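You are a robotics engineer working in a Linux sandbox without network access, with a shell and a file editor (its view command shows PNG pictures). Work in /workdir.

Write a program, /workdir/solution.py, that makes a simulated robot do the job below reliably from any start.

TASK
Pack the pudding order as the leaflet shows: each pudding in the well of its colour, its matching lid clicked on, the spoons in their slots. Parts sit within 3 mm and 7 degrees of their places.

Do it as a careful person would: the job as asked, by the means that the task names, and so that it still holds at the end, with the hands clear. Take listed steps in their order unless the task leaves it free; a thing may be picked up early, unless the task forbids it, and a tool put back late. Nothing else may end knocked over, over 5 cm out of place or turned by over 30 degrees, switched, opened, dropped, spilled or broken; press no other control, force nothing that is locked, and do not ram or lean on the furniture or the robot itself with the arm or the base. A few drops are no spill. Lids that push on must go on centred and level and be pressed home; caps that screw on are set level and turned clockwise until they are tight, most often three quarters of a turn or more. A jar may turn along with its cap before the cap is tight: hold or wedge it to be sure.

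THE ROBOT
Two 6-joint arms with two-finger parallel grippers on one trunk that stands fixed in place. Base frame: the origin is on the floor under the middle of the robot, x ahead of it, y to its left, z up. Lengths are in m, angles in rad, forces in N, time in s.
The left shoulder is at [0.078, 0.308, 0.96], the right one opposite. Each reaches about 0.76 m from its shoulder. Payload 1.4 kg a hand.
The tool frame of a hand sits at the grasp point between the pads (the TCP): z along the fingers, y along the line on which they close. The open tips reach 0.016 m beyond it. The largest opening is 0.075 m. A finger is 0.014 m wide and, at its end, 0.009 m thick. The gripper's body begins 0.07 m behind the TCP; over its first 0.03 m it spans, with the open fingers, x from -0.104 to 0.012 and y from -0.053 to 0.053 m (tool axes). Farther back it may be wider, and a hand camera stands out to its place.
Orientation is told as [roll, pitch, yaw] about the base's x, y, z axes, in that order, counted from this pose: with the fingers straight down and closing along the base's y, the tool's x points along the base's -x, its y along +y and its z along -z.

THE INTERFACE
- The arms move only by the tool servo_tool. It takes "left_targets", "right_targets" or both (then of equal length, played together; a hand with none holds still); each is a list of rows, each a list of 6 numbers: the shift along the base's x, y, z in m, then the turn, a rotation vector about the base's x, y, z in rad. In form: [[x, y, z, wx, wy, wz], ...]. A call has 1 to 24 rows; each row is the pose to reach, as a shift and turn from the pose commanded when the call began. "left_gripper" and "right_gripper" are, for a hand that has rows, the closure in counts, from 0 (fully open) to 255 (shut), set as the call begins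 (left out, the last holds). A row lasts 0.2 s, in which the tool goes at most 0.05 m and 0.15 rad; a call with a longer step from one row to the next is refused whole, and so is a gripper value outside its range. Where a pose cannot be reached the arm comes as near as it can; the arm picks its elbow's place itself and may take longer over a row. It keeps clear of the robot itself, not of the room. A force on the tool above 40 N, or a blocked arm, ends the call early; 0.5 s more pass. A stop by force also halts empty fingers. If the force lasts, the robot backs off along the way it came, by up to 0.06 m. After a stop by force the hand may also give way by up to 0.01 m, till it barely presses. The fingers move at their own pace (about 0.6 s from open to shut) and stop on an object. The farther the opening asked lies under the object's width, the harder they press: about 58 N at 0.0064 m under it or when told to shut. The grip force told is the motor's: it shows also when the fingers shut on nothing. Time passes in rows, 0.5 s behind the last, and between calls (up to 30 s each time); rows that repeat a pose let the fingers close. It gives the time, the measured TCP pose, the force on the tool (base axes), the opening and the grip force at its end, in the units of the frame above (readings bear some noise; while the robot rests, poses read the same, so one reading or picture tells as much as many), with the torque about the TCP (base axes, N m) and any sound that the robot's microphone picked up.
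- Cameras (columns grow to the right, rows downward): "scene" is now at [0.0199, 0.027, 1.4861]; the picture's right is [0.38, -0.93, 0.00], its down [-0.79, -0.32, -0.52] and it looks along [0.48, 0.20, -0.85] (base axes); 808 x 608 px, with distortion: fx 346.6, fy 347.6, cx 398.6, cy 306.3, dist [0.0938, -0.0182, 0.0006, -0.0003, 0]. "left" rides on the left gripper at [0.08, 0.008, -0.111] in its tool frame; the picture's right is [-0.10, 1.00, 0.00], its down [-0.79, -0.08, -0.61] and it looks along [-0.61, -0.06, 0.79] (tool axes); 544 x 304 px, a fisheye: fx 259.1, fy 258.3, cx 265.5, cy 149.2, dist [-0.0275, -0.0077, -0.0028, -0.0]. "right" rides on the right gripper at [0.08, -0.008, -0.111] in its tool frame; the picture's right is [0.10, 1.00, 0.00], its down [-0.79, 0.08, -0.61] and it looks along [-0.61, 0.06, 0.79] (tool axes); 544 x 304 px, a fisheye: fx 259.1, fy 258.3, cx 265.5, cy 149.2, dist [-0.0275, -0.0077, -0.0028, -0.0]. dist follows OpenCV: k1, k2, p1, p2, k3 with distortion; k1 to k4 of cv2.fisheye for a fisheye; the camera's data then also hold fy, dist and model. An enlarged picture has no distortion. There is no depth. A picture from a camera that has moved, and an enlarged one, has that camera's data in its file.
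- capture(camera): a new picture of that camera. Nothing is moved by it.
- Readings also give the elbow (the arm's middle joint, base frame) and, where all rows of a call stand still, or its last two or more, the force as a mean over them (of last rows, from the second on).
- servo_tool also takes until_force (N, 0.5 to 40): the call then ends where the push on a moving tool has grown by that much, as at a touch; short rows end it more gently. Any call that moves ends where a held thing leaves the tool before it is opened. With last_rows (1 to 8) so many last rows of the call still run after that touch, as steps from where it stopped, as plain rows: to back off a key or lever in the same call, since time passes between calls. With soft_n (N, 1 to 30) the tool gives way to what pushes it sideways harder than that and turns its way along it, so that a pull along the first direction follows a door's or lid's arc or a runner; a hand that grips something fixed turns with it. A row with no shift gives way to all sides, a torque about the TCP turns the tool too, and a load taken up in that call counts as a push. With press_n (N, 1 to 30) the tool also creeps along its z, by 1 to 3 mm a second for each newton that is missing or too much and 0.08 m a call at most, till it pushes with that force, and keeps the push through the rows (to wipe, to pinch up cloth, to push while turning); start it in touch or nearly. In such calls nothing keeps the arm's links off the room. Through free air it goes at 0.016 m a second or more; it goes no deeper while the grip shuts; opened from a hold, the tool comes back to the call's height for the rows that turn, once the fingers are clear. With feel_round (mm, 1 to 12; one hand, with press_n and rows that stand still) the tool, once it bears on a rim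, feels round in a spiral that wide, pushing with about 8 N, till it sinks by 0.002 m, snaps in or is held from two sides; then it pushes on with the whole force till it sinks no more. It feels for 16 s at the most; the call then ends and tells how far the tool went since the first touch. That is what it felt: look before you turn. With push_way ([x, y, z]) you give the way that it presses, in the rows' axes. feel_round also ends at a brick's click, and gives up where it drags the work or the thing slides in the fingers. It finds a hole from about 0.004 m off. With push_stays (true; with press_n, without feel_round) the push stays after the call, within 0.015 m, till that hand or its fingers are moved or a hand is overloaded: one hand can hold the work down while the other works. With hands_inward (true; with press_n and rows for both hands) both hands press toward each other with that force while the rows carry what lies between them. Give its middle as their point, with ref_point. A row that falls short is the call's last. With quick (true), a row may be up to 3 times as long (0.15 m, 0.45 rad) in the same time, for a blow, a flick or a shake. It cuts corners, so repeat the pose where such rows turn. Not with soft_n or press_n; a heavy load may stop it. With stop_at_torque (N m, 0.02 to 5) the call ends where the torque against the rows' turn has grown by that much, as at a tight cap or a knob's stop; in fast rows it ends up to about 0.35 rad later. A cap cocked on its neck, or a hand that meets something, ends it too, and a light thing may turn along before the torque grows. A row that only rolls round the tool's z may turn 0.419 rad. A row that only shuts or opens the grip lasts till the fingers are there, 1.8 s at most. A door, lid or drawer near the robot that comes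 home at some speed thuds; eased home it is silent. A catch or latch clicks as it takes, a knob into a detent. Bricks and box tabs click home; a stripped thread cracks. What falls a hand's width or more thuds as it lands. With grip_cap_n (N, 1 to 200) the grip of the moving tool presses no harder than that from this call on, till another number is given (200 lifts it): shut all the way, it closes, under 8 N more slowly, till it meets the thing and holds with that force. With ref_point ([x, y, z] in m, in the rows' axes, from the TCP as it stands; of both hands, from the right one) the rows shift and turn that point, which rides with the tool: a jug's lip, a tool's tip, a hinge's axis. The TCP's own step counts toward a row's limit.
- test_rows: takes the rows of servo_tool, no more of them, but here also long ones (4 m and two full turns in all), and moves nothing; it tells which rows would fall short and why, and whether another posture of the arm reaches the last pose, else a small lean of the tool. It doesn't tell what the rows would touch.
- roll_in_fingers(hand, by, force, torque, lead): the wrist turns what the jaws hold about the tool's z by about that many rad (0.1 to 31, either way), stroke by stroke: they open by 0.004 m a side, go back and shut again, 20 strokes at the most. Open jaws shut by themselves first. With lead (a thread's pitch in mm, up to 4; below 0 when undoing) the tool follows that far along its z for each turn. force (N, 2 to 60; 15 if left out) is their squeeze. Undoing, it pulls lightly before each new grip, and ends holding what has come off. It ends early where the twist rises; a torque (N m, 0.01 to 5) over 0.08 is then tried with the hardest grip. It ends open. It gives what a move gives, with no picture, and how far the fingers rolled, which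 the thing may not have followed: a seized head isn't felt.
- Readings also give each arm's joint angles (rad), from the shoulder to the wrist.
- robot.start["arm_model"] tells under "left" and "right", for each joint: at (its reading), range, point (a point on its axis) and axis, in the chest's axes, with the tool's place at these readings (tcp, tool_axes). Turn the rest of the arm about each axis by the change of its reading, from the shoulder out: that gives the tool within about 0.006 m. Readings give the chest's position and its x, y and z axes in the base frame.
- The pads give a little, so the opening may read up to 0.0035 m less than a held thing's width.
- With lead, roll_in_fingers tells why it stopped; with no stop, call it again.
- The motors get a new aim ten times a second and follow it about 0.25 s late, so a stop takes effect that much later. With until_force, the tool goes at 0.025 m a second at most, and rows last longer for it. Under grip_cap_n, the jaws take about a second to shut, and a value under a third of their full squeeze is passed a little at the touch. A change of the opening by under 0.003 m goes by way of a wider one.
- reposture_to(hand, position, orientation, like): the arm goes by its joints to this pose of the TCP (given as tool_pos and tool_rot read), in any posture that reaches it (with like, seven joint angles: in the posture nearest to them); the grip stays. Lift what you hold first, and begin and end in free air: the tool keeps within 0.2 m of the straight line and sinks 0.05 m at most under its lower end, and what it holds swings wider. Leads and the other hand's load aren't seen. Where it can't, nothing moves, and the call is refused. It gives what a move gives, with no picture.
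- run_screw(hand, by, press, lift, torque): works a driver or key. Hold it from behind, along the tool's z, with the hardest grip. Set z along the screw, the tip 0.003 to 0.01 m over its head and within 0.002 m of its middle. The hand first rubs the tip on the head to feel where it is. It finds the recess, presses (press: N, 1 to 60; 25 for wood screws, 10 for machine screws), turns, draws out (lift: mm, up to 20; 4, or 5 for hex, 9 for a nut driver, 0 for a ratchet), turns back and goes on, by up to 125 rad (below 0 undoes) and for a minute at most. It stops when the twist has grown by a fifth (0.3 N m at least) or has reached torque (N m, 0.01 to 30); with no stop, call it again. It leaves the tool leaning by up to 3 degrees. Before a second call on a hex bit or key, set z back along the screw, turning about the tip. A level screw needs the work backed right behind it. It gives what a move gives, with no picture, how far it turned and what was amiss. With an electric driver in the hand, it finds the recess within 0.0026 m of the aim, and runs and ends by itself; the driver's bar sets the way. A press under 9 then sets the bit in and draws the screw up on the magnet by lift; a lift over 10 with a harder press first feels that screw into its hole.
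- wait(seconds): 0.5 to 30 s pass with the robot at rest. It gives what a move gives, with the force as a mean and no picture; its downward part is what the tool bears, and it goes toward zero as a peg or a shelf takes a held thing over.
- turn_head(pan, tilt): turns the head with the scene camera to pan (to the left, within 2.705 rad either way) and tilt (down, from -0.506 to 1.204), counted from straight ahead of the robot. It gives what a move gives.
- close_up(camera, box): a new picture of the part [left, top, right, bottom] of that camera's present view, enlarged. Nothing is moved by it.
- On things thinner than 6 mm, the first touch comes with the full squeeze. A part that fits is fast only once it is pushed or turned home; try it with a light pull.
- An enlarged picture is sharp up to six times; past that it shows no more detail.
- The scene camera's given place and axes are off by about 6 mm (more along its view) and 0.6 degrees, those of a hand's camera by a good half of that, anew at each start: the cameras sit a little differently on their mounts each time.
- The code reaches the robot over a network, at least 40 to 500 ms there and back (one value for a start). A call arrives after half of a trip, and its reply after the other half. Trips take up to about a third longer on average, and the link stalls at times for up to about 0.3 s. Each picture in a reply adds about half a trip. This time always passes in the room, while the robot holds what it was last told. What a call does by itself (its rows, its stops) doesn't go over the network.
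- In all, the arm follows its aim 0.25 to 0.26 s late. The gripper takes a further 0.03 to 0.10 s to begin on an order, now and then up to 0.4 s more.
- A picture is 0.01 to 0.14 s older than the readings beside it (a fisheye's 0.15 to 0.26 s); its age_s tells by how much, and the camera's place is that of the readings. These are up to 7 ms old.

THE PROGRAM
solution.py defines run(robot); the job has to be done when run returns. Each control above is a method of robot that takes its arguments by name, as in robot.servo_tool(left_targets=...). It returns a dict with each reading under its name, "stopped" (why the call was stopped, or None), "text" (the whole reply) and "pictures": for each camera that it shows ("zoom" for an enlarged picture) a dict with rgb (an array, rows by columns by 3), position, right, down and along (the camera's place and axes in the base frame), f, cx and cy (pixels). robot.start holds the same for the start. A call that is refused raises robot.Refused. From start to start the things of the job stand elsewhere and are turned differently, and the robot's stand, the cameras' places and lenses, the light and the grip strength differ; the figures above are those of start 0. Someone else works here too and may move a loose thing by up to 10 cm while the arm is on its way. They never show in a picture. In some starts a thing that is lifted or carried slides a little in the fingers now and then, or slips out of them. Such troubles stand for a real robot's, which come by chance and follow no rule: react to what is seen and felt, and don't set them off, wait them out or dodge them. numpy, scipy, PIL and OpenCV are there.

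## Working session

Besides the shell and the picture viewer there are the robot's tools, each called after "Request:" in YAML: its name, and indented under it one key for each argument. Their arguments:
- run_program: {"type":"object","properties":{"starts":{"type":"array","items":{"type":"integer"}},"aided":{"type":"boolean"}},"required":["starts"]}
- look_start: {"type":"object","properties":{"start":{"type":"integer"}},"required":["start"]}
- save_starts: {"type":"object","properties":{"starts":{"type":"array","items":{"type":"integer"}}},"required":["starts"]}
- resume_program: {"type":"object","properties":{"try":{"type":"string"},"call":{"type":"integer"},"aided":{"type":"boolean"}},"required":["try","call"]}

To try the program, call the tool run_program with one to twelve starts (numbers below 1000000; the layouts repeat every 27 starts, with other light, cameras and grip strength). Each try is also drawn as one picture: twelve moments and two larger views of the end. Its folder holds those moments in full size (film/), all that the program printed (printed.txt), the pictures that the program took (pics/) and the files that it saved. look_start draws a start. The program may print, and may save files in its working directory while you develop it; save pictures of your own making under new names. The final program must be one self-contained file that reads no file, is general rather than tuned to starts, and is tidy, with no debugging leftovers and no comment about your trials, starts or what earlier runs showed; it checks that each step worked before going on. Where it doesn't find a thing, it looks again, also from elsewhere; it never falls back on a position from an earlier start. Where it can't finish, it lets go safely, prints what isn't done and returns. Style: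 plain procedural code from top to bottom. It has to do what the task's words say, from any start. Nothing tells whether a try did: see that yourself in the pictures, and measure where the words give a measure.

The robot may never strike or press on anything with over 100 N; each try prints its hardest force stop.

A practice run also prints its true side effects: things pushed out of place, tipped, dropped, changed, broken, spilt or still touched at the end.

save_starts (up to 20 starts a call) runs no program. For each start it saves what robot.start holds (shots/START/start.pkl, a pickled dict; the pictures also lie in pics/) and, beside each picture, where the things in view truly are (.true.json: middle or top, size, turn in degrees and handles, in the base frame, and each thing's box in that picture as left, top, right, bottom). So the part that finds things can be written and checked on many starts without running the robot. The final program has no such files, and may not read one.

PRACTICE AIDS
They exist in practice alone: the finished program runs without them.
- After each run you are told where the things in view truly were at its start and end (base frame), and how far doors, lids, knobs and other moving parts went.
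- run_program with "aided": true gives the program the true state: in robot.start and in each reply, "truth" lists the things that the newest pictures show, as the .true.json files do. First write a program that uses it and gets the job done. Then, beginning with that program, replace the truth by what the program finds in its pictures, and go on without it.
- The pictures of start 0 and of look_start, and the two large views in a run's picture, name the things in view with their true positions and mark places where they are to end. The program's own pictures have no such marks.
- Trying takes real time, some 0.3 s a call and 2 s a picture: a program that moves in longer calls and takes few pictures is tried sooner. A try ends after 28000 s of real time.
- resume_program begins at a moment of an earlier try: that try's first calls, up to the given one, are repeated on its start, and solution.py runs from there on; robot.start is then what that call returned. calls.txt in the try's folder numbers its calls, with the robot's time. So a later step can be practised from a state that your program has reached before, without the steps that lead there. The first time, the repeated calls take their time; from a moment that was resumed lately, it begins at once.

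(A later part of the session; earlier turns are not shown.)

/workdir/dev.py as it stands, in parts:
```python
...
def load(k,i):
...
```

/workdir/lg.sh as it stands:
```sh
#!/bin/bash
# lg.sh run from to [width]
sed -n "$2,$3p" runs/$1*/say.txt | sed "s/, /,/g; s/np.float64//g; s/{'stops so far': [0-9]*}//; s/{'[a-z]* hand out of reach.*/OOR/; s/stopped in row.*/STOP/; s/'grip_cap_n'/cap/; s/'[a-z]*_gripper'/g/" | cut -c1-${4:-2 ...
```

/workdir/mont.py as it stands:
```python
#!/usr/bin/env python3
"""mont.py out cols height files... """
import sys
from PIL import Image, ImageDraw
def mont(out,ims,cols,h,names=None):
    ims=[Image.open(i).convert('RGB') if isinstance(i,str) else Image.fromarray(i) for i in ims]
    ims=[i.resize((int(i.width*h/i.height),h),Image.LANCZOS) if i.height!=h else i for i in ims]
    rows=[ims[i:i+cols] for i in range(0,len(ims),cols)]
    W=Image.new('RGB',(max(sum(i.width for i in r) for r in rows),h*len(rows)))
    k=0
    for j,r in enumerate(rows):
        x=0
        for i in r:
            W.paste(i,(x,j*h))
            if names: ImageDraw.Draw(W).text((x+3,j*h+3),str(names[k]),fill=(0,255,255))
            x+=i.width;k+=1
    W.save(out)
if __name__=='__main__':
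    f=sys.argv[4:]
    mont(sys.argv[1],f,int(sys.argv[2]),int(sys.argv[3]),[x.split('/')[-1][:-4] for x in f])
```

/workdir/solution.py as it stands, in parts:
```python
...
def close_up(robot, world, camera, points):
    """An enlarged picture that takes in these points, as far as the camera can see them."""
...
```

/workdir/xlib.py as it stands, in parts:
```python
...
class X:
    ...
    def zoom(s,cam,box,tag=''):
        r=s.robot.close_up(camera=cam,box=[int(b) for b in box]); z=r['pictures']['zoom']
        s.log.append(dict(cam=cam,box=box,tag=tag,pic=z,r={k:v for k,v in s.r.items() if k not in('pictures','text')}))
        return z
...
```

```bash
cd /workdir; ./lg.sh 035_start255 100 131 215; ./lg.sh 035_start282 180 215 215 | grep -v "homed"
```

```text
[104 281] PICK spoon:3 l 70 0.022 spin -39.6 cost 0.1 stand:1 [734.3,95.8,748.0] real 893
[105 308]   servo l 21 cmd [598.4,-379.3,-6.4] [24.8,-69.0,-97.3] miss [-0.5,3.7,-1.0] [0.1,-0.2,0.1] F [-7.8,1.3,0.2] w 43.9 0.1 {g: 105}  
[106 310]   servo l 6 cmd [21.5,-13.6,-60.3] [-1.4,-1.8,-4.0] miss [0.4,-1.3,5.1] [-0.1,-0.1,-0.1] F [-6.2,1.4,1.1] w 43.9 0.1   
[109 311] LOOK fit124 l spoon:3 ok hand [-3.4,2.0,-0.8] [0.4,0.0,0.2] bias [-10.3,5.6,-3.3] [-0.9,1.7,1.1]  target [0.2,-0.0,0.1] [-0.1,-0.1,-0.6] fix [0.77,0.94] l/cuman=0.95 l/sp2=0.91 l/sp3=0.97 s/cuman=0.88 s/sp
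[110 316]   servo l 8 cmd [3.7,-4.5,-46.6] [-0.4,0.0,-0.7] miss [1.4,1.3,-3.7] [0.5,0.8,0.3] F [-4.7,0.0,0.9] w 43.9 0.0   
[111 317]   servo l 2 cmd [-1.1,-1.0,1.3] [-0.3,-0.5,-0.2] miss [0.1,-0.7,-2.2] [-0.0,-0.1,-0.1] F [1.8,-1.0,0.2] w 43.9 0.0   
[112 318]   servo l 2 cmd [-0.3,0.3,2.1] [-0.1,-0.1,0.0] miss [0.2,-0.1,-3.5] [-0.1,-0.1,-0.0] F [-1.3,0.6,-0.3] w 43.9 0.1   
[113 319]   servo l 2 cmd [-0.2,0.2,3.2] [0.0,0.0,0.0] miss [-0.7,0.2,-1.9] [0.0,0.1,-0.1] F [2.9,0.3,-0.7] w 43.9 0.1   
[114 320]   servo l 2 cmd [0.5,-0.2,2.1] [0.0,-0.1,0.1] miss [-0.6,0.6,-1.8] [-0.0,0.2,-0.0] F [-0.4,0.6,0.2] w 43.9 0.1   
[115 322]   servo l 2 cmd [0.6,-0.5,1.9] [0.0,-0.1,0.0] miss [-0.6,-1.0,-0.2] [0.1,0.2,-0.1] F [-2.0,0.7,-1.4] w 43.9 0.1   
[115 322]  homed [0.7,0.9,0.7] in 5
[116 324]   servo l 1 cmd [0.0,0.0,0.0] [0.0,0.0,0.0] miss [0.1,0.5,1.4] [0.1,-0.0,0.0] F [-0.8,-0.2,-0.6] w 21.1 12.4 {cap: 15.76,g: 255}  
[117 326]   servo l 3 cmd [-0.1,0.0,20.0] [-0.0,-0.0,-0.0] miss [0.6,0.5,0.8] [-0.1,-0.3,0.1] F [8.9,-2.3,-1.9] w 21.1 12.6   
[118 328]   servo l 4 cmd [-0.7,-0.5,27.7] [0.1,0.3,-0.1] miss [-0.8,-0.2,-3.0] [0.0,0.1,-0.0] F [-4.4,0.2,-0.4] w 21.1 13.6   
[118 328] PUT spoon:3 l 70 0.022 spin -40.3 cost 1.6 slot:0
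[119 331]   servo l 11 cmd [-115.0,-53.7,6.7] [-0.1,-0.3,-0.1] miss [2.0,-3.8,16.0] [-0.3,-1.3,-0.4] F [-0.7,0.4,1.3] w 21.1 12.6   
[122 332] LOOK fit125 l slot:0 ok hand [-1.3,0.7,0.2] [0.3,0.3,-0.5] bias [-11.2,6.2,-2.6] [-0.6,2.0,0.6]  target [0.0,0.0,0.0] [0.0,0.0,0.0] inhand [0.3,-0.5,1.6] [0.5,-0.8,-0.0] fix [0.89,0.91] l/cuman=0.88 l/cuco
[123 337]   servo l 5 cmd [-0.7,2.9,-29.0] [0.6,1.4,1.4] miss [-0.6,1.0,-2.6] [-0.0,0.3,-0.1] F [-1.1,0.6,0.5] w 21.1 13.2   
[124 338]   servo l 2 cmd [0.6,-0.8,-0.3] [0.0,-0.2,0.0] miss [-0.8,0.5,-0.7] [0.1,0.3,0.1] F [-0.6,-0.5,-0.4] w 21.1 12.9   
[125 339]   servo l 2 cmd [0.8,-0.6,0.5] [-0.0,-0.2,-0.0] miss [-0.6,0.5,-1.1] [0.1,0.1,0.2] F [-0.9,0.4,0.2] w 21.1 12.4   
[126 340]   servo l 2 cmd [0.6,-0.5,1.0] [-0.1,-0.2,-0.1] miss [0.1,-0.4,-0.2] [-0.2,-0.0,0.2] F [-1.3,0.1,0.5] w 21.1 12.9   
[126 340]  homed [0.0,0.5,0.4] in 3
[129 342] LOOK fit126 l slot:0 ok hand [0.0,1.4,-0.1] [-0.0,-0.2,0.1] bias [-11.4,7.6,-2.6] [-0.6,1.8,0.7]  target [0.0,0.0,0.0] [0.0,0.0,0.0] inhand [0.1,-0.1,0.3] [0.4,0.3,0.1] fix [0.92,0.91] l/cuman=0.91 l/cucoc
[130 346]   servo l 2 cmd [-0.0,-0.0,-11.0] [0.0,0.0,0.0] miss [1.0,0.4,0.9] [0.0,0.0,0.1] F [-1.0,-0.6,-0.4] w 21.1 12.4   
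[131 347]   servo l 2 cmd [-0.0,-0.0,-10.1] [0.0,0.0,0.0] miss [0.3,-0.1,1.7] [-0.1,-0.2,-0.1] F [0.4,-0.3,0.2] w 21.1 12.6   
[132 348]   servo l 2 cmd [-0.8,-0.2,-8.4] [0.0,0.0,0.0] miss [0.6,1.4,-0.4] [-0.0,-0.1,0.2] F [2.8,-2.1,-1.3] w 21.1 12.4   
[133 349]   servo l 2 cmd [-0.8,-0.8,-8.8] [0.0,0.0,0.0] miss [0.7,-2.3,2.8] [-0.2,-0.5,-0.2] F [-1.0,1.2,1.4] w 21.1 13.0   
[134 350]   servo l 1 cmd [0.0,0.0,5.0] [0.0,0.0,0.0] miss [0.3,-0.1,-4.2] [0.0,-0.0,-0.1] F [0.0,0.0,-1.1] w 21.1 12.7   
[135 351]   servo l 1 cmd [0.0,0.0,0.0] [0.0,0.0,0.0] miss [0.0,0.1,-0.3] [0.1,-0.1,-0.0] F [-1.2,0.3,0.9] w 33.7 0.0 {cap: 200,g: 139}  
[136 353]   servo l 5 cmd [-0.5,0.2,50.2] [-0.0,-0.0,0.0] miss [-2.7,1.0,-9.2] [0.4,1.3,-0.1] F [1.0,-0.3,-0.8] w 33.7 0.1   
[139 354] LOOK fit127 l spoon:3 ok hand [-0.9,0.2,-0.1] [-0.0,-0.1,0.1] bias [-12.2,7.8,-2.7] [-0.7,1.8,0.8]  target [0.4,0.1,0.3] [0.0,0.2,-0.5] fix [0.95,0.89] l/cuman=0.92 l/cucoc=0.93 l/sp0=1.00 l/sp1=1.00 l/sp3
[139 354]  SEAT spoon:3 slot:0 [0.6,0.1,0.3] 0.2 True
[190 412] LOOK fit82 l stand:2 ok hand [-0.7,2.8,-3.9] [0.2,-0.1,-0.6] bias [0.8,11.8,-6.1] [-0.7,0.9,0.1]  target [0.0,-0.1,-0.0] [-0.0,-0.0,0.0] inhand [-3.9,0.7,-0.5] [-0.2,-0.3,0.6] fix [0.74,0.63] l/cucoc=0.91 
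[191 418]   servo l 4 cmd [-0.5,-0.6,-24.7] [-0.3,1.7,1.0] miss [1.1,1.9,-1.6] [0.0,0.2,0.3] F [-0.4,-0.6,2.3] w 20.4 14.9   
[192 419]   servo l 2 cmd [-0.8,-1.6,-1.1] [-0.0,-0.1,-0.2] miss [-0.9,-0.1,-0.8] [0.0,0.0,0.0] F [-1.2,1.4,0.7] w 20.4 14.9   
[195 420] LOOK fit85 l stand:2 ok hand [0.0,0.8,-0.2] [0.1,0.0,0.1] bias [0.8,12.8,-6.0] [-0.6,0.9,0.2]  target [0.0,0.5,-0.0] [-0.0,0.0,-0.0] inhand [0.9,0.2,-2.0] [-0.1,1.2,0.1] fix [0.8,0.59] l/cucoc=0.87 l/limat
[196 424]   servo l 2 cmd [1.1,-1.0,0.5] [-0.6,-0.6,-0.1] miss [-0.5,-0.2,-0.0] [0.1,0.2,0.1] F [-0.2,0.7,0.6] w 20.4 14.5   
[197 426]   servo l 2 cmd [0.5,0.1,0.1] [-0.3,-0.4,-0.1] miss [0.9,-1.4,1.9] [-0.3,-0.1,0.1] F [0.9,1.3,0.1] w 20.4 14.3   
[198 426]   servo l 2 cmd [-0.8,1.3,-1.5] [0.1,-0.1,-0.1] miss [0.3,-0.2,-0.7] [0.1,-0.0,0.0] F [-0.2,-0.6,0.8] w 20.4 14.8   
[201 428] LOOK fit88 l stand:2 ok hand [-0.9,-0.4,0.1] [0.0,-0.1,0.0] bias [-0.1,12.3,-6.0] [-0.6,0.9,0.2]  target [-0.1,0.1,-0.0] [-0.0,0.0,-0.0] inhand [-0.9,-0.1,1.3] [-0.0,-0.4,0.0] fix [0.82,0.64] l/cucoc=0.89 
[202 432]   servo l 2 cmd [-0.4,1.3,0.0] [0.1,0.3,-0.1] miss [-0.5,0.6,-2.8] [0.2,-0.0,0.1] F [-0.9,1.5,2.0] w 20.4 14.4   
[205 433] LOOK fit91 l stand:2 ok hand [-0.3,-0.2,-0.1] [-0.0,-0.0,-0.0] bias [-0.4,12.1,-6.1] [-0.6,0.8,0.2]  target [0.1,0.0,0.0] [-0.0,0.0,-0.0] inhand [0.0,0.0,0.1] [-0.0,-0.1,-0.0] fix [0.8,0.62] l/cucoc=0.86 l
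[206 437]   servo l 2 cmd [0.0,0.0,-11.0] [0.0,0.0,0.0] miss [1.5,-2.1,8.9] [-1.0,-0.8,-0.1] F [-0.3,0.3,1.1] w 20.4 14.2   
[207 438]   servo l 2 cmd [0.0,0.0,8.9] [0.0,0.0,0.0] miss [-1.0,0.3,-8.1] [0.4,0.3,-0.0] F [0.5,-0.7,-0.7] w 20.4 15.1   
[208 440]   servo l 3 cmd [-0.1,0.1,25.1] [0.0,-0.0,-0.0] miss [-1.6,3.4,-6.9] [0.9,0.7,-0.0] F [0.1,-0.3,-1.1] w 20.4 14.5   
[211 441] LOOK fit94 l stand:2 ok hand [0.2,-0.1,-0.2] [0.0,0.0,0.1] bias [-0.1,11.9,-6.4] [-0.6,0.9,0.3]  target [-0.0,-0.0,-0.0] [-0.0,0.0,-0.0] inhand [-0.0,-0.1,-0.0] [-0.0,0.0,0.0] fix [0.8,0.52] l/cucoc=0.93 l
[212 445]   servo l 3 cmd [1.9,-1.5,-10.8] [-0.4,0.0,-0.0] miss [-0.6,-0.3,7.8] [-0.0,-0.1,-0.2] F [-2.8,1.5,1.4] w 20.4 14.8   
[213 446]   servo l 2 cmd [0.4,0.3,-8.6] [0.0,0.1,0.1] miss [0.1,-0.6,-0.8] [0.0,-0.1,-0.0] F [-0.2,-0.2,0.0] w 20.4 14.7   
[216 447] LOOK fit97 l stand:2 ok hand [-1.0,-0.5,0.4] [0.1,0.0,-0.1] bias [-1.1,11.5,-5.9] [-0.5,0.9,0.1]  target [-0.1,0.0,0.0] [-0.0,0.0,-0.0] inhand [0.1,0.1,-0.6] [-0.0,0.5,-0.0] fix [0.81,0.59] l/cucoc=0.90 l/
[217 451]   servo l 2 cmd [0.0,0.0,-11.0] [0.0,0.0,0.0] miss [1.2,-1.4,4.7] [-0.5,-0.3,-0.2] F [-2.0,1.8,2.4] w 20.4 14.6   
[218 452]   servo l 2 cmd [-0.0,1.0,-6.3] [0.0,0.0,0.0] miss [1.4,-2.2,6.2] [-0.8,-0.7,0.1] F [0.5,0.0,1.6] w 20.4 14.1   
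[219 454]   servo l 2 cmd [0.0,0.0,10.9] [0.0,0.0,0.0] miss [-0.9,1.0,-10.0] [0.5,0.4,-0.2] F [0.1,-0.3,-2.1] w 20.4 14.7   
[220 455]   servo l 3 cmd [-0.1,0.1,24.7] [0.0,-0.0,-0.0] miss [-2.0,3.6,-7.2] [1.1,0.9,0.1] F [-0.2,0.3,-2.6] w 20.4 15.3   
[223 456] LOOK fit100 l stand:2 ok hand [0.2,-0.4,-0.7] [-0.0,-0.0,0.0] bias [-0.9,11.1,-6.7] [-0.6,0.9,0.2]  target [0.1,-0.1,-0.0] [-0.0,0.0,-0.0] inhand [0.3,0.0,-0.8] [-0.0,0.5,0.1] fix [0.8,0.51] l/cucoc=0.94 l
[224 461]   servo l 3 cmd [1.3,-0.7,-10.3] [-0.9,-0.9,0.4] miss [0.9,-2.4,9.1] [-0.8,-0.5,0.1] F [-1.0,-0.7,1.0] w 20.4 14.6   
[225 462]   servo l 2 cmd [-0.9,2.2,-9.6] [0.5,0.3,-0.0] miss [0.8,0.5,0.5] [-0.2,-0.0,0.0] F [0.2,1.2,1.5] w 20.4 15.4   
[226 463]   servo l 2 cmd [-0.7,-0.1,-2.4] [0.3,0.1,-0.0] miss [-0.7,-0.4,-0.4] [-0.0,-0.1,0.0] F [0.2,-0.1,0.4] w 20.4 14.7   
[229 464] LOOK fit103 l stand:2 ok hand [0.9,1.0,0.7] [-0.0,0.0,-0.0] bias [0.0,12.1,-5.9] [-0.6,0.9,0.1]  target [0.1,0.1,-0.0] [-0.0,0.0,-0.0] inhand [0.2,0.1,-0.6] [-0.0,0.4,0.0] fix [0.8,0.51] l/cucoc=0.86 l/lim
[230 468]   servo l 2 cmd [0.0,-0.0,-11.0] [0.0,0.0,0.0] miss [1.8,-0.9,5.8] [-0.6,-0.4,0.0] F [-0.5,1.6,1.0] w 20.4 14.8   
[231 469]   servo l 1 cmd [-1.0,0.5,-5.2] [0.0,0.0,0.0] miss [1.3,-1.9,4.8] [-0.5,-0.4,-0.1] F [-0.4,0.9,1.1] w 20.4 14.3   
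[232 470]   servo l 2 cmd [0.0,0.0,10.6] [0.0,0.0,0.0] miss [-0.7,1.0,-9.6] [0.4,0.3,0.1] F [1.2,-2.2,-0.9] w 20.4 14.9   
[233 471]   servo l 3 cmd [-0.1,0.1,24.7] [0.0,-0.0,-0.0] miss [-2.1,4.3,-9.4] [1.5,1.2,-0.0] F [0.6,-1.0,-1.7] w 20.4 14.5   
[236 472] LOOK fit106 l stand:2 ok hand [-0.5,-0.8,-0.2] [0.0,-0.0,-0.0] bias [-0.4,11.3,-6.2] [-0.5,0.9,0.1]  target [0.1,-0.1,0.0] [-0.0,0.0,-0.0] inhand [0.4,0.1,-1.3] [-0.0,1.0,0.1] fix [0.82,0.5] l/cucoc=0.91 l
```

```bash
cd /workdir; cp solution.py tmp/solution_035.py; cat > tmp/mkexp.py <<'E'
import sys
skew,force,drop,dtilt=map(float,sys.argv[1:5])
open('solution.py','w').write(f'''
import numpy as np
from scipy.spatial.transform import Rotation as R
SKEW,FORCE,DROP,DTILT={skew},{force},{drop},{dtilt}
def run(robot):
    def ax(r): return R.from_euler("xyz",r["left_tool_rot"]).as_matrix()@np.diag([-1.,1,-1])
    def show(tag):
        r=robot.close_up(camera="scene",box=[380,120,560,260]); w=robot.wait(seconds=0.5); A=ax(w)
        sp=[t for t in r.get("truth",[]) if "spoon" in t["name"]]
        s=min(sp,key=lambda t:np.linalg.norm(np.array(t["middle"])-p0)) if sp else None
        print(tag,round(w["time"]),"w",w["left_gripper_width"],w["left_finger_force"],"z",w["left_tool_pos"][2],"hand",round(np.degrees(np.arctan2(-A[0,1],A[1,1])),1),s and {{k:v for k,v in s.items() if k in("middle","turn","turn_deg","turned")}})
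    r=robot.wait(seconds=0.5); A=ax(r); p0=np.array(r["left_tool_pos"])
    rot=R.from_rotvec([0,0,SKEW])*R.from_rotvec(A[:,1]*DTILT); goal=p0+0.009*A[:,2]-rot.apply(0.009*A[:,2])-[0,0,DROP]; gA=rot.as_matrix()@A
    for k in range(4):
        d=np.r_[goal-r["left_tool_pos"],R.from_matrix(gA@ax(r).T).as_rotvec()]*(1 if k==0 else 0.7); r=robot.servo_tool(left_targets=[(d*s).tolist() for s in (0.3,0.6,1,1)])
    show("open")
    robot.servo_tool(left_targets=[[0]*6],left_gripper=255,grip_cap_n=FORCE); show("shut")
    robot.servo_tool(left_targets=[[0,0,z,0,0,0] for z in (0.007,0.014,0.02)]); show("half")
    robot.servo_tool(left_targets=[[0,0,z,0,0,0] for z in (0.01,0.02,0.03)]); show("out")
    for k in range(3):
        robot.servo_tool(left_targets=[[0,0,z,0,0,0] for z in (0.018,0.036,0.054,0.072,0.072,0.054,0.036,0.018,0)]); robot.wait(seconds=15); show("later")
''')
E
python3 tmp/mkexp.py 0.07 13.8 0 0; python3 - <<'E'
import json,glob
f=sorted(glob.glob('shots/*/*.true.json')+glob.glob('shots/*/pics/*.true.json'))[0]; d=json.load(open(f)); print(f); print([x for x in (d if isinstance(d,list) else d.get('things',d)) if 'spoon' in str(x)][:1])
E
```

```text
shots/0/pics/000_left.true.json
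[{'name': 'birch spoon', 'centre': [0.46, 0.45, 0.795], 'size': [0.022, 0.003, 0.095], 'yaw': -90.0, 'tilt': 0, 'foot_top_z': [0.748, 0.843], 'box': [267, 141, 283, 176]}]
```

```bash
cd /workdir; sed -i 's/t\["middle"\]/t["centre"]/; s/("middle","turn","turn_deg","turned")/("centre","yaw","tilt")/; s/box=\[380,120,560,260\]/box=[200,20,700,400]/' tmp/mkexp.py; python3 tmp/mkexp.py 0.07 13.8 0 0; python3 -m py_compile solution.py
```

```text
(no output)
```

Request:
resume_program:
  try: "035_start255"
  call: 115
  aided: true

```text
start 255: the program ran to its end; ended at 400 s after 28 calls; force stops 0; side effects: pudding spoon is still touched; picture: runs/036_start255/film.png
truly, at the start (base frame, m): matcha pudding middle [0.553, 0.28, 0.778], turned 136.0 degrees; mango pudding middle [0.658, -0.041, 0.778], turned 36.0 degrees; berry pudding middle [0.764, 0.29, 0.778], turned -155.0 degrees; cocoa pudding middle [0.581, -0.107, 0.778], turned -2.0 degrees; birch spoon middle [0.785, 0.134, 0.795], turned -135.0 degrees; birch spoon middle [0.742, 0.092, 0.795], turned -135.0 degrees; birch spoon middle [0.488, -0.163, 0.795], turned -135.0 degrees; birch spoon middle [0.445, -0.205, 0.795], turned -135.0 degrees; green pudding lid middle [0.504, -0.216, 0.755], turned -45.0 degrees; yellow pudding lid middle [0.357, -0.163, 0.755], turned -40.0 degrees; pink pudding lid middle [0.424, -0.05, 0.755], turned -31.0 degrees; brown pudding lid middle [0.272, -0.088, 0.755], turned -135.0 degrees; pulp carrier middle [0.523, 0.057, 0.764], turned -135.0 degrees; pudding board middle [0.562, 0.018, 0.758], turned -135.0 degrees
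truly, at the end (base frame, m): matcha pudding middle [0.553, 0.28, 0.778], turned 136.0 degrees; mango pudding middle [0.658, -0.041, 0.778], turned 36.0 degrees; berry pudding middle [0.764, 0.29, 0.778], turned -155.0 degrees; cocoa pudding middle [0.581, -0.107, 0.778], turned -2.0 degrees; birch spoon middle [0.785, 0.134, 0.795], turned -135.0 degrees; birch spoon middle [0.744, 0.09, 0.849], turned -135.0 degrees; birch spoon middle [0.571, -0.019, 0.799], turned -134.0 degrees; birch spoon middle [0.544, -0.047, 0.799], turned -134.0 degrees; green pudding lid middle [0.504, -0.216, 0.755], turned -45.0 degrees; yellow pudding lid middle [0.357, -0.163, 0.755], turned -40.0 degrees; pink pudding lid middle [0.424, -0.05, 0.755], turned -31.0 degrees; brown pudding lid middle [0.272, -0.088, 0.755], turned -135.0 degrees; pudding board middle [0.562, 0.018, 0.758], turned -135.0 degrees; pulp carrier middle [0.523, 0.057, 0.764], turned -135.0 degrees; pudding order leaflet middle [0.802, -0.264, 0.873], turned -140.0 degrees; box board middle [0.799, -0.219, 0.584], turned -135.0 degrees
open 329 w 0.044 0.1 z 0.8362 hand -37.2 {'centre': [0.742, 0.092, 0.795], 'yaw': -135.0, 'tilt': 0}
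shut 333 w 0.0209 11.9 z 0.8383 hand -37.3 {'centre': [0.743, 0.092, 0.796], 'yaw': -135.0, 'tilt': 0}
half 336 w 0.0209 12.2 z 0.8504 hand -37.1 {'centre': [0.742, 0.092, 0.808], 'yaw': -135.0, 'tilt': 1}
out 340 w 0.0209 12.4 z 0.8804 hand -37.1 {'centre': [0.743, 0.092, 0.838], 'yaw': -135.0, 'tilt': 1}
later 360 w 0.0209 12.3 z 0.8948 hand -37.1 {'centre': [0.744, 0.091, 0.853], 'yaw': -135.0, 'tilt': 2}
later 380 w 0.0209 12.5 z 0.8921 hand -37.2 {'centre': [0.744, 0.091, 0.85], 'yaw': -135.0, 'tilt': 2}
later 400 w 0.0209 12.6 z 0.891 hand -37.2 {'centre': [0.744, 0.09, 0.849], 'yaw': -135.0, 'tilt': 2}
```

```bash
cd /workdir; export OMP_NUM_THREADS=1 OPENBLAS_NUM_THREADS=1; cp tmp/solution_035.py solution.py; cat tmp/slide.py | head -30; for s in 255 282 234 244 246; do echo "== $s"; grep -A6 "PUT " runs/035_start$s/say.txt | awk '/PUT /{n=$4" "$6; f=1} /LOOK/&&f{f=0; match($0,/inhand \[[^]]*\] \[[^]]*\]/); printf "%s %s | ", n, substr($0,RSTART+7,RLENGTH-7)}' | sed 's/, /,/g'; echo; done; ./lg.sh 035_start282 160 179 200 | grep -v homed | tail -12
```

```text
import glob,re,sys,numpy as np
for d in sorted(glob.glob('runs/02[3-9]*')+glob.glob('runs/03*')):
    try: L=open(d+'/say.txt').read().split('\n')
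    except: continue
    cur=None; out=[]
    for l in L:
        m=re.search(r'PICK (\S+) (\w) (\d+)',l)
        if m: cur=m.group(1)+'/'+m.group(3); k=0
        m=re.search(r'LOOK.* ok .*inhand (\[.*?\]) (\[.*?\])',l)
        if m:
            a,b=np.array(eval(m.group(1))),np.array(eval(m.group(2))); k+=1
            if np.linalg.norm(a)>5.5 or np.linalg.norm(b)>4: out.append(f'{cur}#{k} {a.round().astype(int).tolist()}{b.round().astype(int).tolist()}'.replace(', ',','))
    if out: print(d[5:],' | '.join(out[:6]))
== 255
spoon:0 30 [-0.6,-0.6,-1.9] [0.3,0.1,-0.2] | spoon:1 30 [1.4,-0.9,-2.2] [0.6,0.5,0.0] | spoon:3 70 [0.3,-0.5,1.6] [0.5,-0.8,-0.0] | spoon:2 70 [-2.6,-0.6,1.4] [0.0,-0.8,-0.2] | cup:matcha 22 [-0.9,-0.3,-0.6] [0.2,-0.3,-0.1] | cup:mango 50 [-1.1,0.6,-4.7] [-0.1,1.8,0.1] | cup:cocoa 22 [0.2,0.2,-0.0] [0.2,0.6,-0.1] | cup:berry 58 [-0.7,-0.1,-0.8] [-0.0,0.6,0.0] | lid:matcha 32 [-0.4,-0.0,-1.9] [0.5,0.5,-0.4] | lid:mango 18 [-0.2,-0.3,-0.9] [0.4,0.4,-0.1] | lid:cocoa 0 [0.1,-0.1,-1.3] [-0.0,0.1,-0.0] | lid:berry 10 [0.3,-0.2,-0.8] [-0.2,0.2,0.0] | 
== 282
spoon:0 70 [-2.1,0.4,0.0] [0.3,-0.2,0.5] | spoon:1 30 [-0.8,-0.3,-1.3] [0.4,0.2,0.0] | spoon:2 30 [0.1,-0.8,-1.3] [0.7,0.1,0.4] | spoon:3 70 [-3.9,0.7,-0.5] [-0.2,-0.3,0.6] | spoon:3 30 [0.4,-0.5,-1.5] [0.5,0.1,0.1] | cup:matcha 22 [-0.5,0.9,-1.5] [-0.9,-0.1,0.4] | cup:mango 50 [1.0,0.2,-1.2] [-0.0,-0.3,0.0] | cup:cocoa 22 [-0.0,-0.1,0.1] [0.3,-0.0,-0.1] | cup:berry 58 [-0.3,0.2,-0.1] [-0.1,0.2,0.2] | lid:matcha 40 [-1.2,0.3,2.2] [0.1,-1.6,-0.1] | lid:mango 18 [-0.4,-0.1,-0.8] [0.1,0.4,-0.1] | lid:cocoa 10 [-0.7,-0.0,-0.9] [-0.3,0.2,0.1] | lid:berry 10 [-0.9,-0.2,-0.4] [0.1,0.1,-0.0] | 
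== 234
spoon:0 58 [-1.0,-0.0,-1.2] [0.3,0.1,0.1] | spoon:3 77 [-4.7,-1.3,2.6] [1.0,-0.1,-0.7] | spoon:2 10 [-0.8,-0.3,3.0] [0.2,-0.3,0.3] | spoon:1 20 [-0.2,0.2,-0.5] [0.1,0.0,0.6] | cup:matcha 22 [-3.7,0.0,-6.3] [0.2,3.9,-0.0] | cup:mango 42 [-0.9,-0.8,-2.2] [0.6,2.5,-0.6] | cup:cocoa 32 [-1.0,-0.3,2.1] [0.0,-1.7,-0.0] | cup:cocoa 42 [-0.6,0.1,-0.5] [-0.1,0.7,0.1] | cup:berry 65 [0.2,-0.3,-0.3] [0.1,0.0,-0.2] | lid:matcha 25 [0.5,0.2,-0.6] [0.3,0.4,-0.1] | lid:mango 18 [-1.0,-0.1,-1.2] [0.2,0.4,-0.1] | lid:cocoa 10 [0.9,0.2,-0.1] [0.6,0.6,-0.1] | lid:berry 18 [-1.5,0.3,-0.0] [0.1,-3.4,0.0] | 
== 244
spoon:0 50 [0.1,-0.9,-0.3] [0.6,0.1,-0.4] | spoon:2 10 [0.0,-0.5,-0.7] [0.4,0.1,0.2] | spoon:1 20 [0.1,0.2,-2.2] [-0.2,-0.0,-0.2] | spoon:3 65 [0.3,-1.3,-0.6] [0.7,0.4,-0.6] | cup:matcha 22 [-1.8,-0.3,-0.3] [-0.1,0.4,0.1] | cup:matcha 32 [-0.8,0.1,-0.2] [0.0,-0.4,0.0] | cup:mango 32 [1.3,0.8,-1.0] [-0.5,-0.1,0.3] | cup:cocoa 42 [1.3,-0.5,-0.7] [0.3,-0.1,-0.3] | cup:berry 12 [1.2,0.4,0.4] [-0.3,0.3,0.1] | lid:matcha 10 [-0.2,-0.0,-0.8] [0.4,0.4,-0.1] | lid:mango 18 [-0.4,-0.1,-0.4] [-0.1,0.3,0.0] | lid:cocoa 10 [0.0,0.1,-0.8] [0.3,0.3,-0.1] | lid:berry 10 [0.4,0.2,-1.1] [-0.0,0.3,0.0] | 
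== 246
spoon:0 65 [-1.5,-1.1,0.6] [1.0,0.1,-0.3] | spoon:2 10 [-0.5,-0.3,-0.3] [0.3,-0.1,0.2] | spoon:1 20 [-0.2,-0.2,-1.9] [0.2,-0.0,0.4] | cup:cocoa 32 [-0.4,-0.3,0.3] [-0.0,0.2,0.0] | spoon:3 70 [1.8,0.5,2.1] [-0.1,-0.0,0.3] | spoon:3 70 [-3.1,1.0,-0.7] [0.4,-1.5,-0.0] | cup:matcha 22 [0.3,0.1,-0.4] [-0.3,0.0,0.1] | cup:mango 65 [-0.9,-0.7,-1.2] [0.1,0.7,-0.1] | cup:cocoa 12 [-1.0,-0.0,-0.5] [-0.3,-0.4,0.0] | cup:berry 22 [0.7,-0.5,1.3] [-0.1,0.6,0.1] | lid:matcha 18 [-0.3,-0.3,-2.2] [0.2,0.4,-0.1] | lid:mango 10 [0.9,0.2,-0.9] [0.3,0.1,-0.1] | lid:cocoa 10 [0.3,0.1,-0.0] [0.3,0.3,-0.0] | lid:berry 25 [0.3,0.2,-0.5] [-0.0,0.1,0.0] | 
[175 394]   servo l 2 cmd [6.5,-5.6,-2.7] [0.1,0.1,0.1] miss [-1.1,-0.7,-0.5] [-0.1,-0.2,-0.3] F [-3.1,0.2,0.0] w 43.9 0.1   
[176 395]   servo l 2 cmd [7.8,-5.6,-2.9] [0.1,0.1,0.2] miss [1.2,1.0,-0.3] [-0.0,-0.0,-0.3] F [-9.3,1.9,2.4] w 43.9 0.0   
[177 396]   servo l 2 cmd [1.7,-2.8,-0.8] [0.1,0.1,0.3] miss [-0.1,-0.6,1.9] [0.3,-0.1,0.1] F [-2.5,1.2,0.3] w 43.9 0.0   
[180 397] LOOK fit79 l spoon:3 ok hand [0.9,1.0,-0.7] [-0.0,-0.1,0.1] bias [0.1,10.5,-2.8] [-1.3,1.3,0.8]  target [-0.1,0.0,-0.2] [0.1,0.2,0.0] fix [0.83,0.98] l/sp3=0.99 s/cuber=0.38 s/sp3=1.00
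[181 399]   servo l 2 cmd [6.4,-6.4,-4.3] [-0.1,0.2,0.0] miss [0.0,0.7,-1.8] [0.1,-0.1,-0.1] F [-3.0,0.1,0.4] w 43.9 0.1   
[182 400]   servo l 2 cmd [1.5,-2.1,0.4] [-0.1,0.1,0.1] miss [0.1,0.2,0.6] [-0.4,-0.1,0.3] F [-1.7,0.8,0.5] w 43.9 0.0   
[183 403]   servo l 1 cmd [0.0,0.0,0.0] [0.0,0.0,0.0] miss [-0.2,-0.9,-3.2] [0.1,0.2,-0.0] F [3.7,-0.3,0.6] w 20.4 14.5 {cap: 13.8,g: 255}  
[184 404]   servo l 3 cmd [-0.1,0.0,20.0] [0.0,0.0,-0.0] miss [-1.3,0.3,-8.2] [0.1,0.6,0.1] F [0.1,0.4,-0.5] w 20.4 14.3   
[185 405]   servo l 3 cmd [1.2,-0.3,20.0] [-0.1,-0.6,-0.1] miss [0.6,-0.3,4.3] [0.1,0.1,-0.0] F [3.3,-1.2,0.6] w 20.4 14.5   
[186 406]   servo l 3 cmd [-0.8,0.4,16.8] [-0.1,-0.1,0.0] miss [-0.7,0.1,-3.9] [0.1,0.4,0.0] F [-3.6,0.3,-0.7] w 20.4 14.5   
[186 406] PUT spoon:3 l 70 0.022 spin -39.3 cost 0.0 stand:2
[187 411]   servo l 21 cmd [-312.1,-280.6,2.4] [-0.8,-0.3,1.1] miss [1.7,-1.4,10.4] [-0.2,-0.9,-0.2] F [0.3,0.1,0.5] w 20.4 14.5   
```

```bash
cd /workdir; python3 tmp/slide.py | cut -c1-220 | tail -42
```

```text
023_start120 lid:matcha/40#2 [0,0,-1][0,7,0]
023_start47 cup:mango/69#1 [-8,0,0][0,0,0]
023_start82 cup:cocoa/42#2 [-7,0,-8][0,2,0]
023_start99 spoon:1/58#1 [-5,0,-4][0,0,0]
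028_start90 cup:berry/60#1 [2,-1,-8][0,8,0] | cup:berry/60#2 [4,0,-6][0,8,0] | cup:berry/60#3 [4,0,-10][0,11,0]
029_start41 lid:matcha/10#2 [1,0,0][-1,6,0]
029_start95 cup:berry/69#1 [-5,-1,7][0,-2,0]
030_start147 spoon:3/70#1 [-5,-3,1][1,-2,-2]
030_start149 cup:berry/69#1 [-6,0,4][0,-3,0]
031_start116 spoon:3/10#1 [-3,-1,-4][1,0,0]
031_start119 cup:cocoa/32#1 [-1,-2,-5][1,4,0] | cup:berry/12#1 [-3,-3,-5][3,1,0]
031_start121 cup:matcha/22#1 [-3,0,-6][0,-1,0]
031_start124 cup:berry/15#1 [-1,0,7][0,0,0] | cup:berry/15#2 [-5,0,8][0,-2,0] | lid:matcha/10#1 [1,0,6][0,0,0]
031_start176 cup:berry/69#1 [-4,0,4][0,0,0]
031_start201 spoon:3/70#1 [-7,-1,2][0,-2,0]
033_start111 spoon:3/60#1 [6,5,6][-2,1,3]
033_start133 spoon:3/40#4 [-6,-1,-7][0,0,-1]
034_start143 cup:mango/22#1 [-2,3,-9][-3,-2,1]
035_start234 spoon:3/77#1 [-5,-1,3][1,0,-1] | cup:matcha/22#1 [-4,0,-6][0,4,0]
035_start246 spoon:3/70#3 [7,0,-6][0,2,0] | spoon:3/70#16 [-6,-1,7][0,0,0] | spoon:3/70#17 [2,3,4][0,-1,1]
035_start257 lid:matcha/10#1 [1,0,6][0,-2,0]
```

```bash
cd /workdir; cat > solution.py <<'E'
import numpy as np
P=np.array([[757.6,134.6,802.6],[755.7,135,820.3],[751.4,136,838],[742.7,138,855.8],[734.9,139.8,873.5],[734.9,139.8,873.5],[734.8,124.5,873.5],[713.6,107.7,873.5],[687.9,92,873.5],[662.3,76.3,873.6],[636.6,60.7,873.6],[610.9,45,873.6],[585.2,29.3,873.6],[566.9,18.1,873.7],[566.9,18.1,873.7],[566.9,18.1,855.7],[566.9,18.1,837.7],[566.9,18.1,819.7],[566.9,18.1,804.7]])/1000
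def run(robot):
    def show(tag):
        r=robot.close_up(camera="scene",box=[200,20,700,400]); w=robot.wait(seconds=0.5); p0=np.array(w["left_tool_pos"])
        s=min([t for t in r["truth"] if "spoon" in t["name"]],key=lambda t:np.linalg.norm(np.array(t["centre"])-p0+[0,0,.03]))
        print(tag,round(w["time"]),"w",w["left_gripper_width"],w["left_finger_force"],w["left_tool_pos"],{k:v for k,v in s.items() if k in("centre","yaw","tilt")})
    show("held"); robot.close_up(camera="left",box=[200,120,340,300]); robot.close_up(camera="scene",box=[400,100,520,190])
    r=robot.servo_tool(left_targets=np.c_[P[1:]-P[0],np.zeros((18,3))].tolist()); print(r["stopped"],r["left_gripper_width"]); show("there")
    robot.wait(seconds=10); show("later")
E
```

```text
(no output)
```

Request:
resume_program:
  try: "035_start255"
  call: 197
  aided: true

```text
start 255: the program ran to its end; ended at 500 s after 10 calls; force stops 0; side effects: pudding spoon is still touched; picture: runs/037_start255/film.png
truly, at the start (base frame, m): matcha pudding middle [0.553, 0.28, 0.778], turned 136.0 degrees; mango pudding middle [0.658, -0.041, 0.778], turned 36.0 degrees; berry pudding middle [0.764, 0.29, 0.778], turned -155.0 degrees; cocoa pudding middle [0.581, -0.107, 0.778], turned -2.0 degrees; birch spoon middle [0.785, 0.134, 0.795], turned -135.0 degrees; birch spoon middle [0.742, 0.092, 0.795], turned -135.0 degrees; birch spoon middle [0.488, -0.163, 0.795], turned -135.0 degrees; birch spoon middle [0.445, -0.205, 0.795], turned -135.0 degrees; green pudding lid middle [0.504, -0.216, 0.755], turned -45.0 degrees; yellow pudding lid middle [0.357, -0.163, 0.755], turned -40.0 degrees; pink pudding lid middle [0.424, -0.05, 0.755], turned -31.0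 degrees; brown pudding lid middle [0.272, -0.088, 0.755], turned -135.0 degrees; pulp carrier middle [0.523, 0.057, 0.764], turned -135.0 degrees; pudding board middle [0.562, 0.018, 0.758], turned -135.0 degrees
truly, at the end (base frame, m): matcha pudding middle [0.543, 0.286, 0.778], turned 133.0 degrees; mango pudding middle [0.631, -0.04, 0.778], turned 33.0 degrees; berry pudding middle [0.754, 0.285, 0.778], turned -158.0 degrees; cocoa pudding middle [0.551, -0.102, 0.778], turned -4.0 degrees; birch spoon middle [0.574, 0.011, 0.861], turned -138.0 degrees; birch spoon middle [0.606, 0.041, 0.799], turned -138.0 degrees; birch spoon middle [0.547, -0.013, 0.799], turned -137.0 degrees; birch spoon middle [0.516, -0.038, 0.799], turned -138.0 degrees; green pudding lid middle [0.47, -0.207, 0.755], turned -47.0 degrees; yellow pudding lid middle [0.326, -0.148, 0.755], turned -43.0 degrees; pink pudding lid middle [0.397, -0.038, 0.755], turned -33.0 degrees; brown pudding lid middle [0.245, -0.069, 0.755], turned -138.0 degrees; pudding board middle [0.538, 0.024, 0.758], turned -138.0 degrees; pulp carrier middle [0.503, 0.065, 0.764], turned -138.0 degrees; pudding order leaflet middle [0.802, -0.264, 0.873], turned -140.0 degrees
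held 480 w 0.0207 14.1 [0.76, 0.1317, 0.8843] {'centre': [0.765, 0.128, 0.846], 'yaw': -138.0, 'tilt': 1}
None 0.0207
there 487 w 0.0207 14.8 [0.5705, 0.0144, 0.8992] {'centre': [0.575, 0.011, 0.862], 'yaw': -138.0, 'tilt': 3}
later 500 w 0.0207 14.8 [0.5703, 0.0145, 0.8986] {'centre': [0.574, 0.011, 0.861], 'yaw': -138.0, 'tilt': 3}
```

```bash
cd /workdir; cp tmp/solution_035.py solution.py; ls runs/037_start255/film runs/037_start255/pics; ./lg.sh 035_start255 135 172 170 | grep -v homed | tail -28; python3 - <<'E'
import cv2,glob
from mont import mont
F=sorted(glob.glob('runs/037_start255/film/*'))[-1:]+sorted(glob.glob('runs/037_start255/pics/*zoom.png'))[1:3]
mont('tmp/a.png',[cv2.imread(f)[...,::-1] for f in F],3,520,[f[-14:] for f in F])
E
```

```text
runs/037_start255/film:
00_318s.png
01_335s.png
02_335s.png
03_359s.png
04_389s.png
05_410s.png
06_410s.png
07_433s.png
08_457s.png
09_485s.png
10_485s.png
11_500s.png

runs/037_start255/pics:
226_zoom.json
226_zoom.png
228_zoom.json
228_zoom.png
229_zoom.json
229_zoom.png
232_zoom.json
232_zoom.png
235_zoom.json
235_zoom.png
[151 403]   servo r 2 cmd [-0.7,-2.8,-11.1] [0.1,0.2,-0.3] miss [1.3,1.6,2.4] [-0.1,-0.0,0.3] F [0.3,0.5,0.1] w 43.7 0.1   
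[152 404]   servo r 2 cmd [-1.0,-1.2,-9.9] [0.1,0.0,-0.2] miss [0.1,-1.0,-0.3] [-0.2,0.1,-0.1] F [0.0,0.0,1.0] w 43.7 0.0   
[153 405]   servo r 2 cmd [-0.1,0.4,-10.0] [0.1,-0.0,-0.0] miss [0.2,-0.1,-0.7] [-0.0,0.1,0.0] F [-1.0,-0.5,0.3] w 43.7 0.1   
[154 406]   servo r 2 cmd [-0.1,0.4,-3.7] [0.1,-0.1,-0.0] miss [-0.2,-0.5,-0.4] [-0.1,0.1,0.0] F [-0.6,0.3,0.3] w 43.7 0.1   
[156 408] LOOK fit137 r stand:2 ok hand [-0.1,-0.1,-0.2] [-0.1,-0.0,-0.0] bias [-12.5,5.5,-11.4] [-2.9,1.7,1.2]  target [-0.1,0.0,0.0] [0.0,0.0,-0.0] fix [0.94] r/limat=0
[157 410]   servo r 2 cmd [0.2,0.6,-9.9] [0.1,-0.1,-0.0] miss [-0.1,0.2,1.2] [0.3,-0.2,-0.0] F [0.3,0.0,0.2] w 43.7 0.0   
[158 412]   servo r 2 cmd [0.4,0.0,-2.9] [-0.1,0.1,0.0] miss [0.0,-0.4,0.2] [0.1,-0.1,-0.0] F [-0.2,0.8,0.8] w 43.7 0.0   
[159 413]   servo r 1 cmd [0.0,0.0,0.0] [0.0,0.0,0.0] miss [-0.1,0.4,-1.6] [-0.0,0.0,0.0] F [0.6,0.6,0.5] w 22.4 56.0 {cap: 200,g: 255}  
[160 414]   servo r 2 cmd [-7.8,1.8,0.0] [0.0,0.0,0.0] miss [6.8,-0.1,0.3] [-0.2,-1.0,-0.0] F [5.3,2.7,0.5] w 22.5 56.1   
[161 415]   servo r 2 cmd [-7.8,1.8,0.0] [0.0,0.0,0.0] miss [6.5,-1.1,0.3] [0.0,-1.5,-0.1] F [7.0,2.4,-1.6] w 22.8 55.7   
[162 416]   servo r 2 cmd [-7.8,1.8,0.0] [0.0,0.0,0.0] miss [6.8,-1.8,-0.2] [-0.1,-1.1,0.0] F [6.5,0.5,-0.1] w 22.7 56.1   
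[163 418]   servo r 2 cmd [-7.8,1.8,0.0] [0.0,0.0,0.0] miss [6.8,-1.1,0.7] [0.0,-1.6,-0.1] F [9.0,1.6,-0.1] w 23.6 55.9   
[164 419]   servo r 2 cmd [-7.8,1.8,0.0] [0.0,0.0,0.0] miss [7.0,-1.4,0.0] [-0.2,-1.1,-0.0] F [10.2,0.8,0.5] w 23.7 56.1   
[165 420]   servo r 2 cmd [-7.8,1.8,0.0] [0.0,0.0,0.0] miss [7.2,-1.1,0.5] [-0.1,-1.6,-0.1] F [11.4,-1.0,-0.9] w 23.1 55.7   
[166 421]   servo r 2 cmd [-7.8,1.8,0.0] [0.0,0.0,0.0] miss [2.2,-0.1,0.2] [0.1,-0.6,-0.2] F [11.6,-1.3,-0.3] w 23.6 55.6   
[167 422]   servo r 2 cmd [-7.8,1.8,0.0] [0.0,0.0,0.0] miss [-1.5,1.1,0.0] [0.2,0.0,-0.5] F [12.7,0.4,-0.5] w 23.6 55.6   
[168 424]   servo r 2 cmd [-7.8,1.8,0.0] [0.0,0.0,0.0] miss [0.1,0.7,0.1] [0.1,0.0,-0.4] F [12.8,-0.3,-1.2] w 23.6 56.0   
[169 425]   servo r 2 cmd [-7.8,1.8,0.0] [0.0,0.0,0.0] miss [0.3,0.6,0.0] [0.2,0.1,-0.3] F [11.4,0.2,-0.3] w 23.7 55.9   
[170 426]   servo r 1 cmd [-3.9,0.9,0.0] [0.0,0.0,0.0] miss [-1.0,0.3,0.0] [0.1,-0.0,-0.2] F [12.0,-0.8,-1.9] w 23.7 56.4   
[171 428]   servo r 7 cmd [40.0,-9.0,0.0] [0.0,0.0,0.0] miss [-35.7,4.7,-0.7] [0.1,6.8,1.0] F [-1.1,0.1,-0.5] w 22.8 56.4   
[172 429]   servo r 1 cmd [0.0,0.0,0.0] [0.0,0.0,0.0] miss [-3.0,-0.9,-0.3] [-0.3,0.7,0.3] F [-0.1,1.1,-0.4] w 33.9 0.1 {cap: 200,g: 141}  
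[173 431]   servo r 5 cmd [-1.5,-0.8,50.4] [-0.0,0.0,-0.0] miss [-5.9,-1.1,-5.8] [-0.5,1.5,0.8] F [0.1,-0.3,-0.4] w 33.9 0.0   
[174 436]   servo r 21 cmd [-199.9,-232.7,75.1] [7.5,1.8,-134.5] miss [-0.1,-0.8,3.3] [-0.5,-1.1,0.3] F [1.3,0.0,0.1] w 33.9 0.1   
[175 440]   servo r 13 cmd [-128.0,-128.0,47.2] [-0.0,-1.4,-75.4] miss [3.0,0.6,-1.7] [0.5,-0.5,-0.0] F [1.0,-0.6,0.1] w 33.9 0.0   
[177 440]  SEAT spoon:2 stand:0 [0.2,0.0,0.2] 0.1 False
[179 440] FORGET lid:matcha
[179 440]   seek lid:matcha scene 1 [(0.93,141)] True
[179 440] SURVEY fit140 fits 2 carrier 0.93 [0.1,-0.1] s/cumat=0.88 s/cuman=0.76 s/cucoc=0.87 s/cuber=1.00 s/limat=0.01 s/liman=0.88 s/licoc=0.95 s/liber=0.91 s/sp0=0.95 
```

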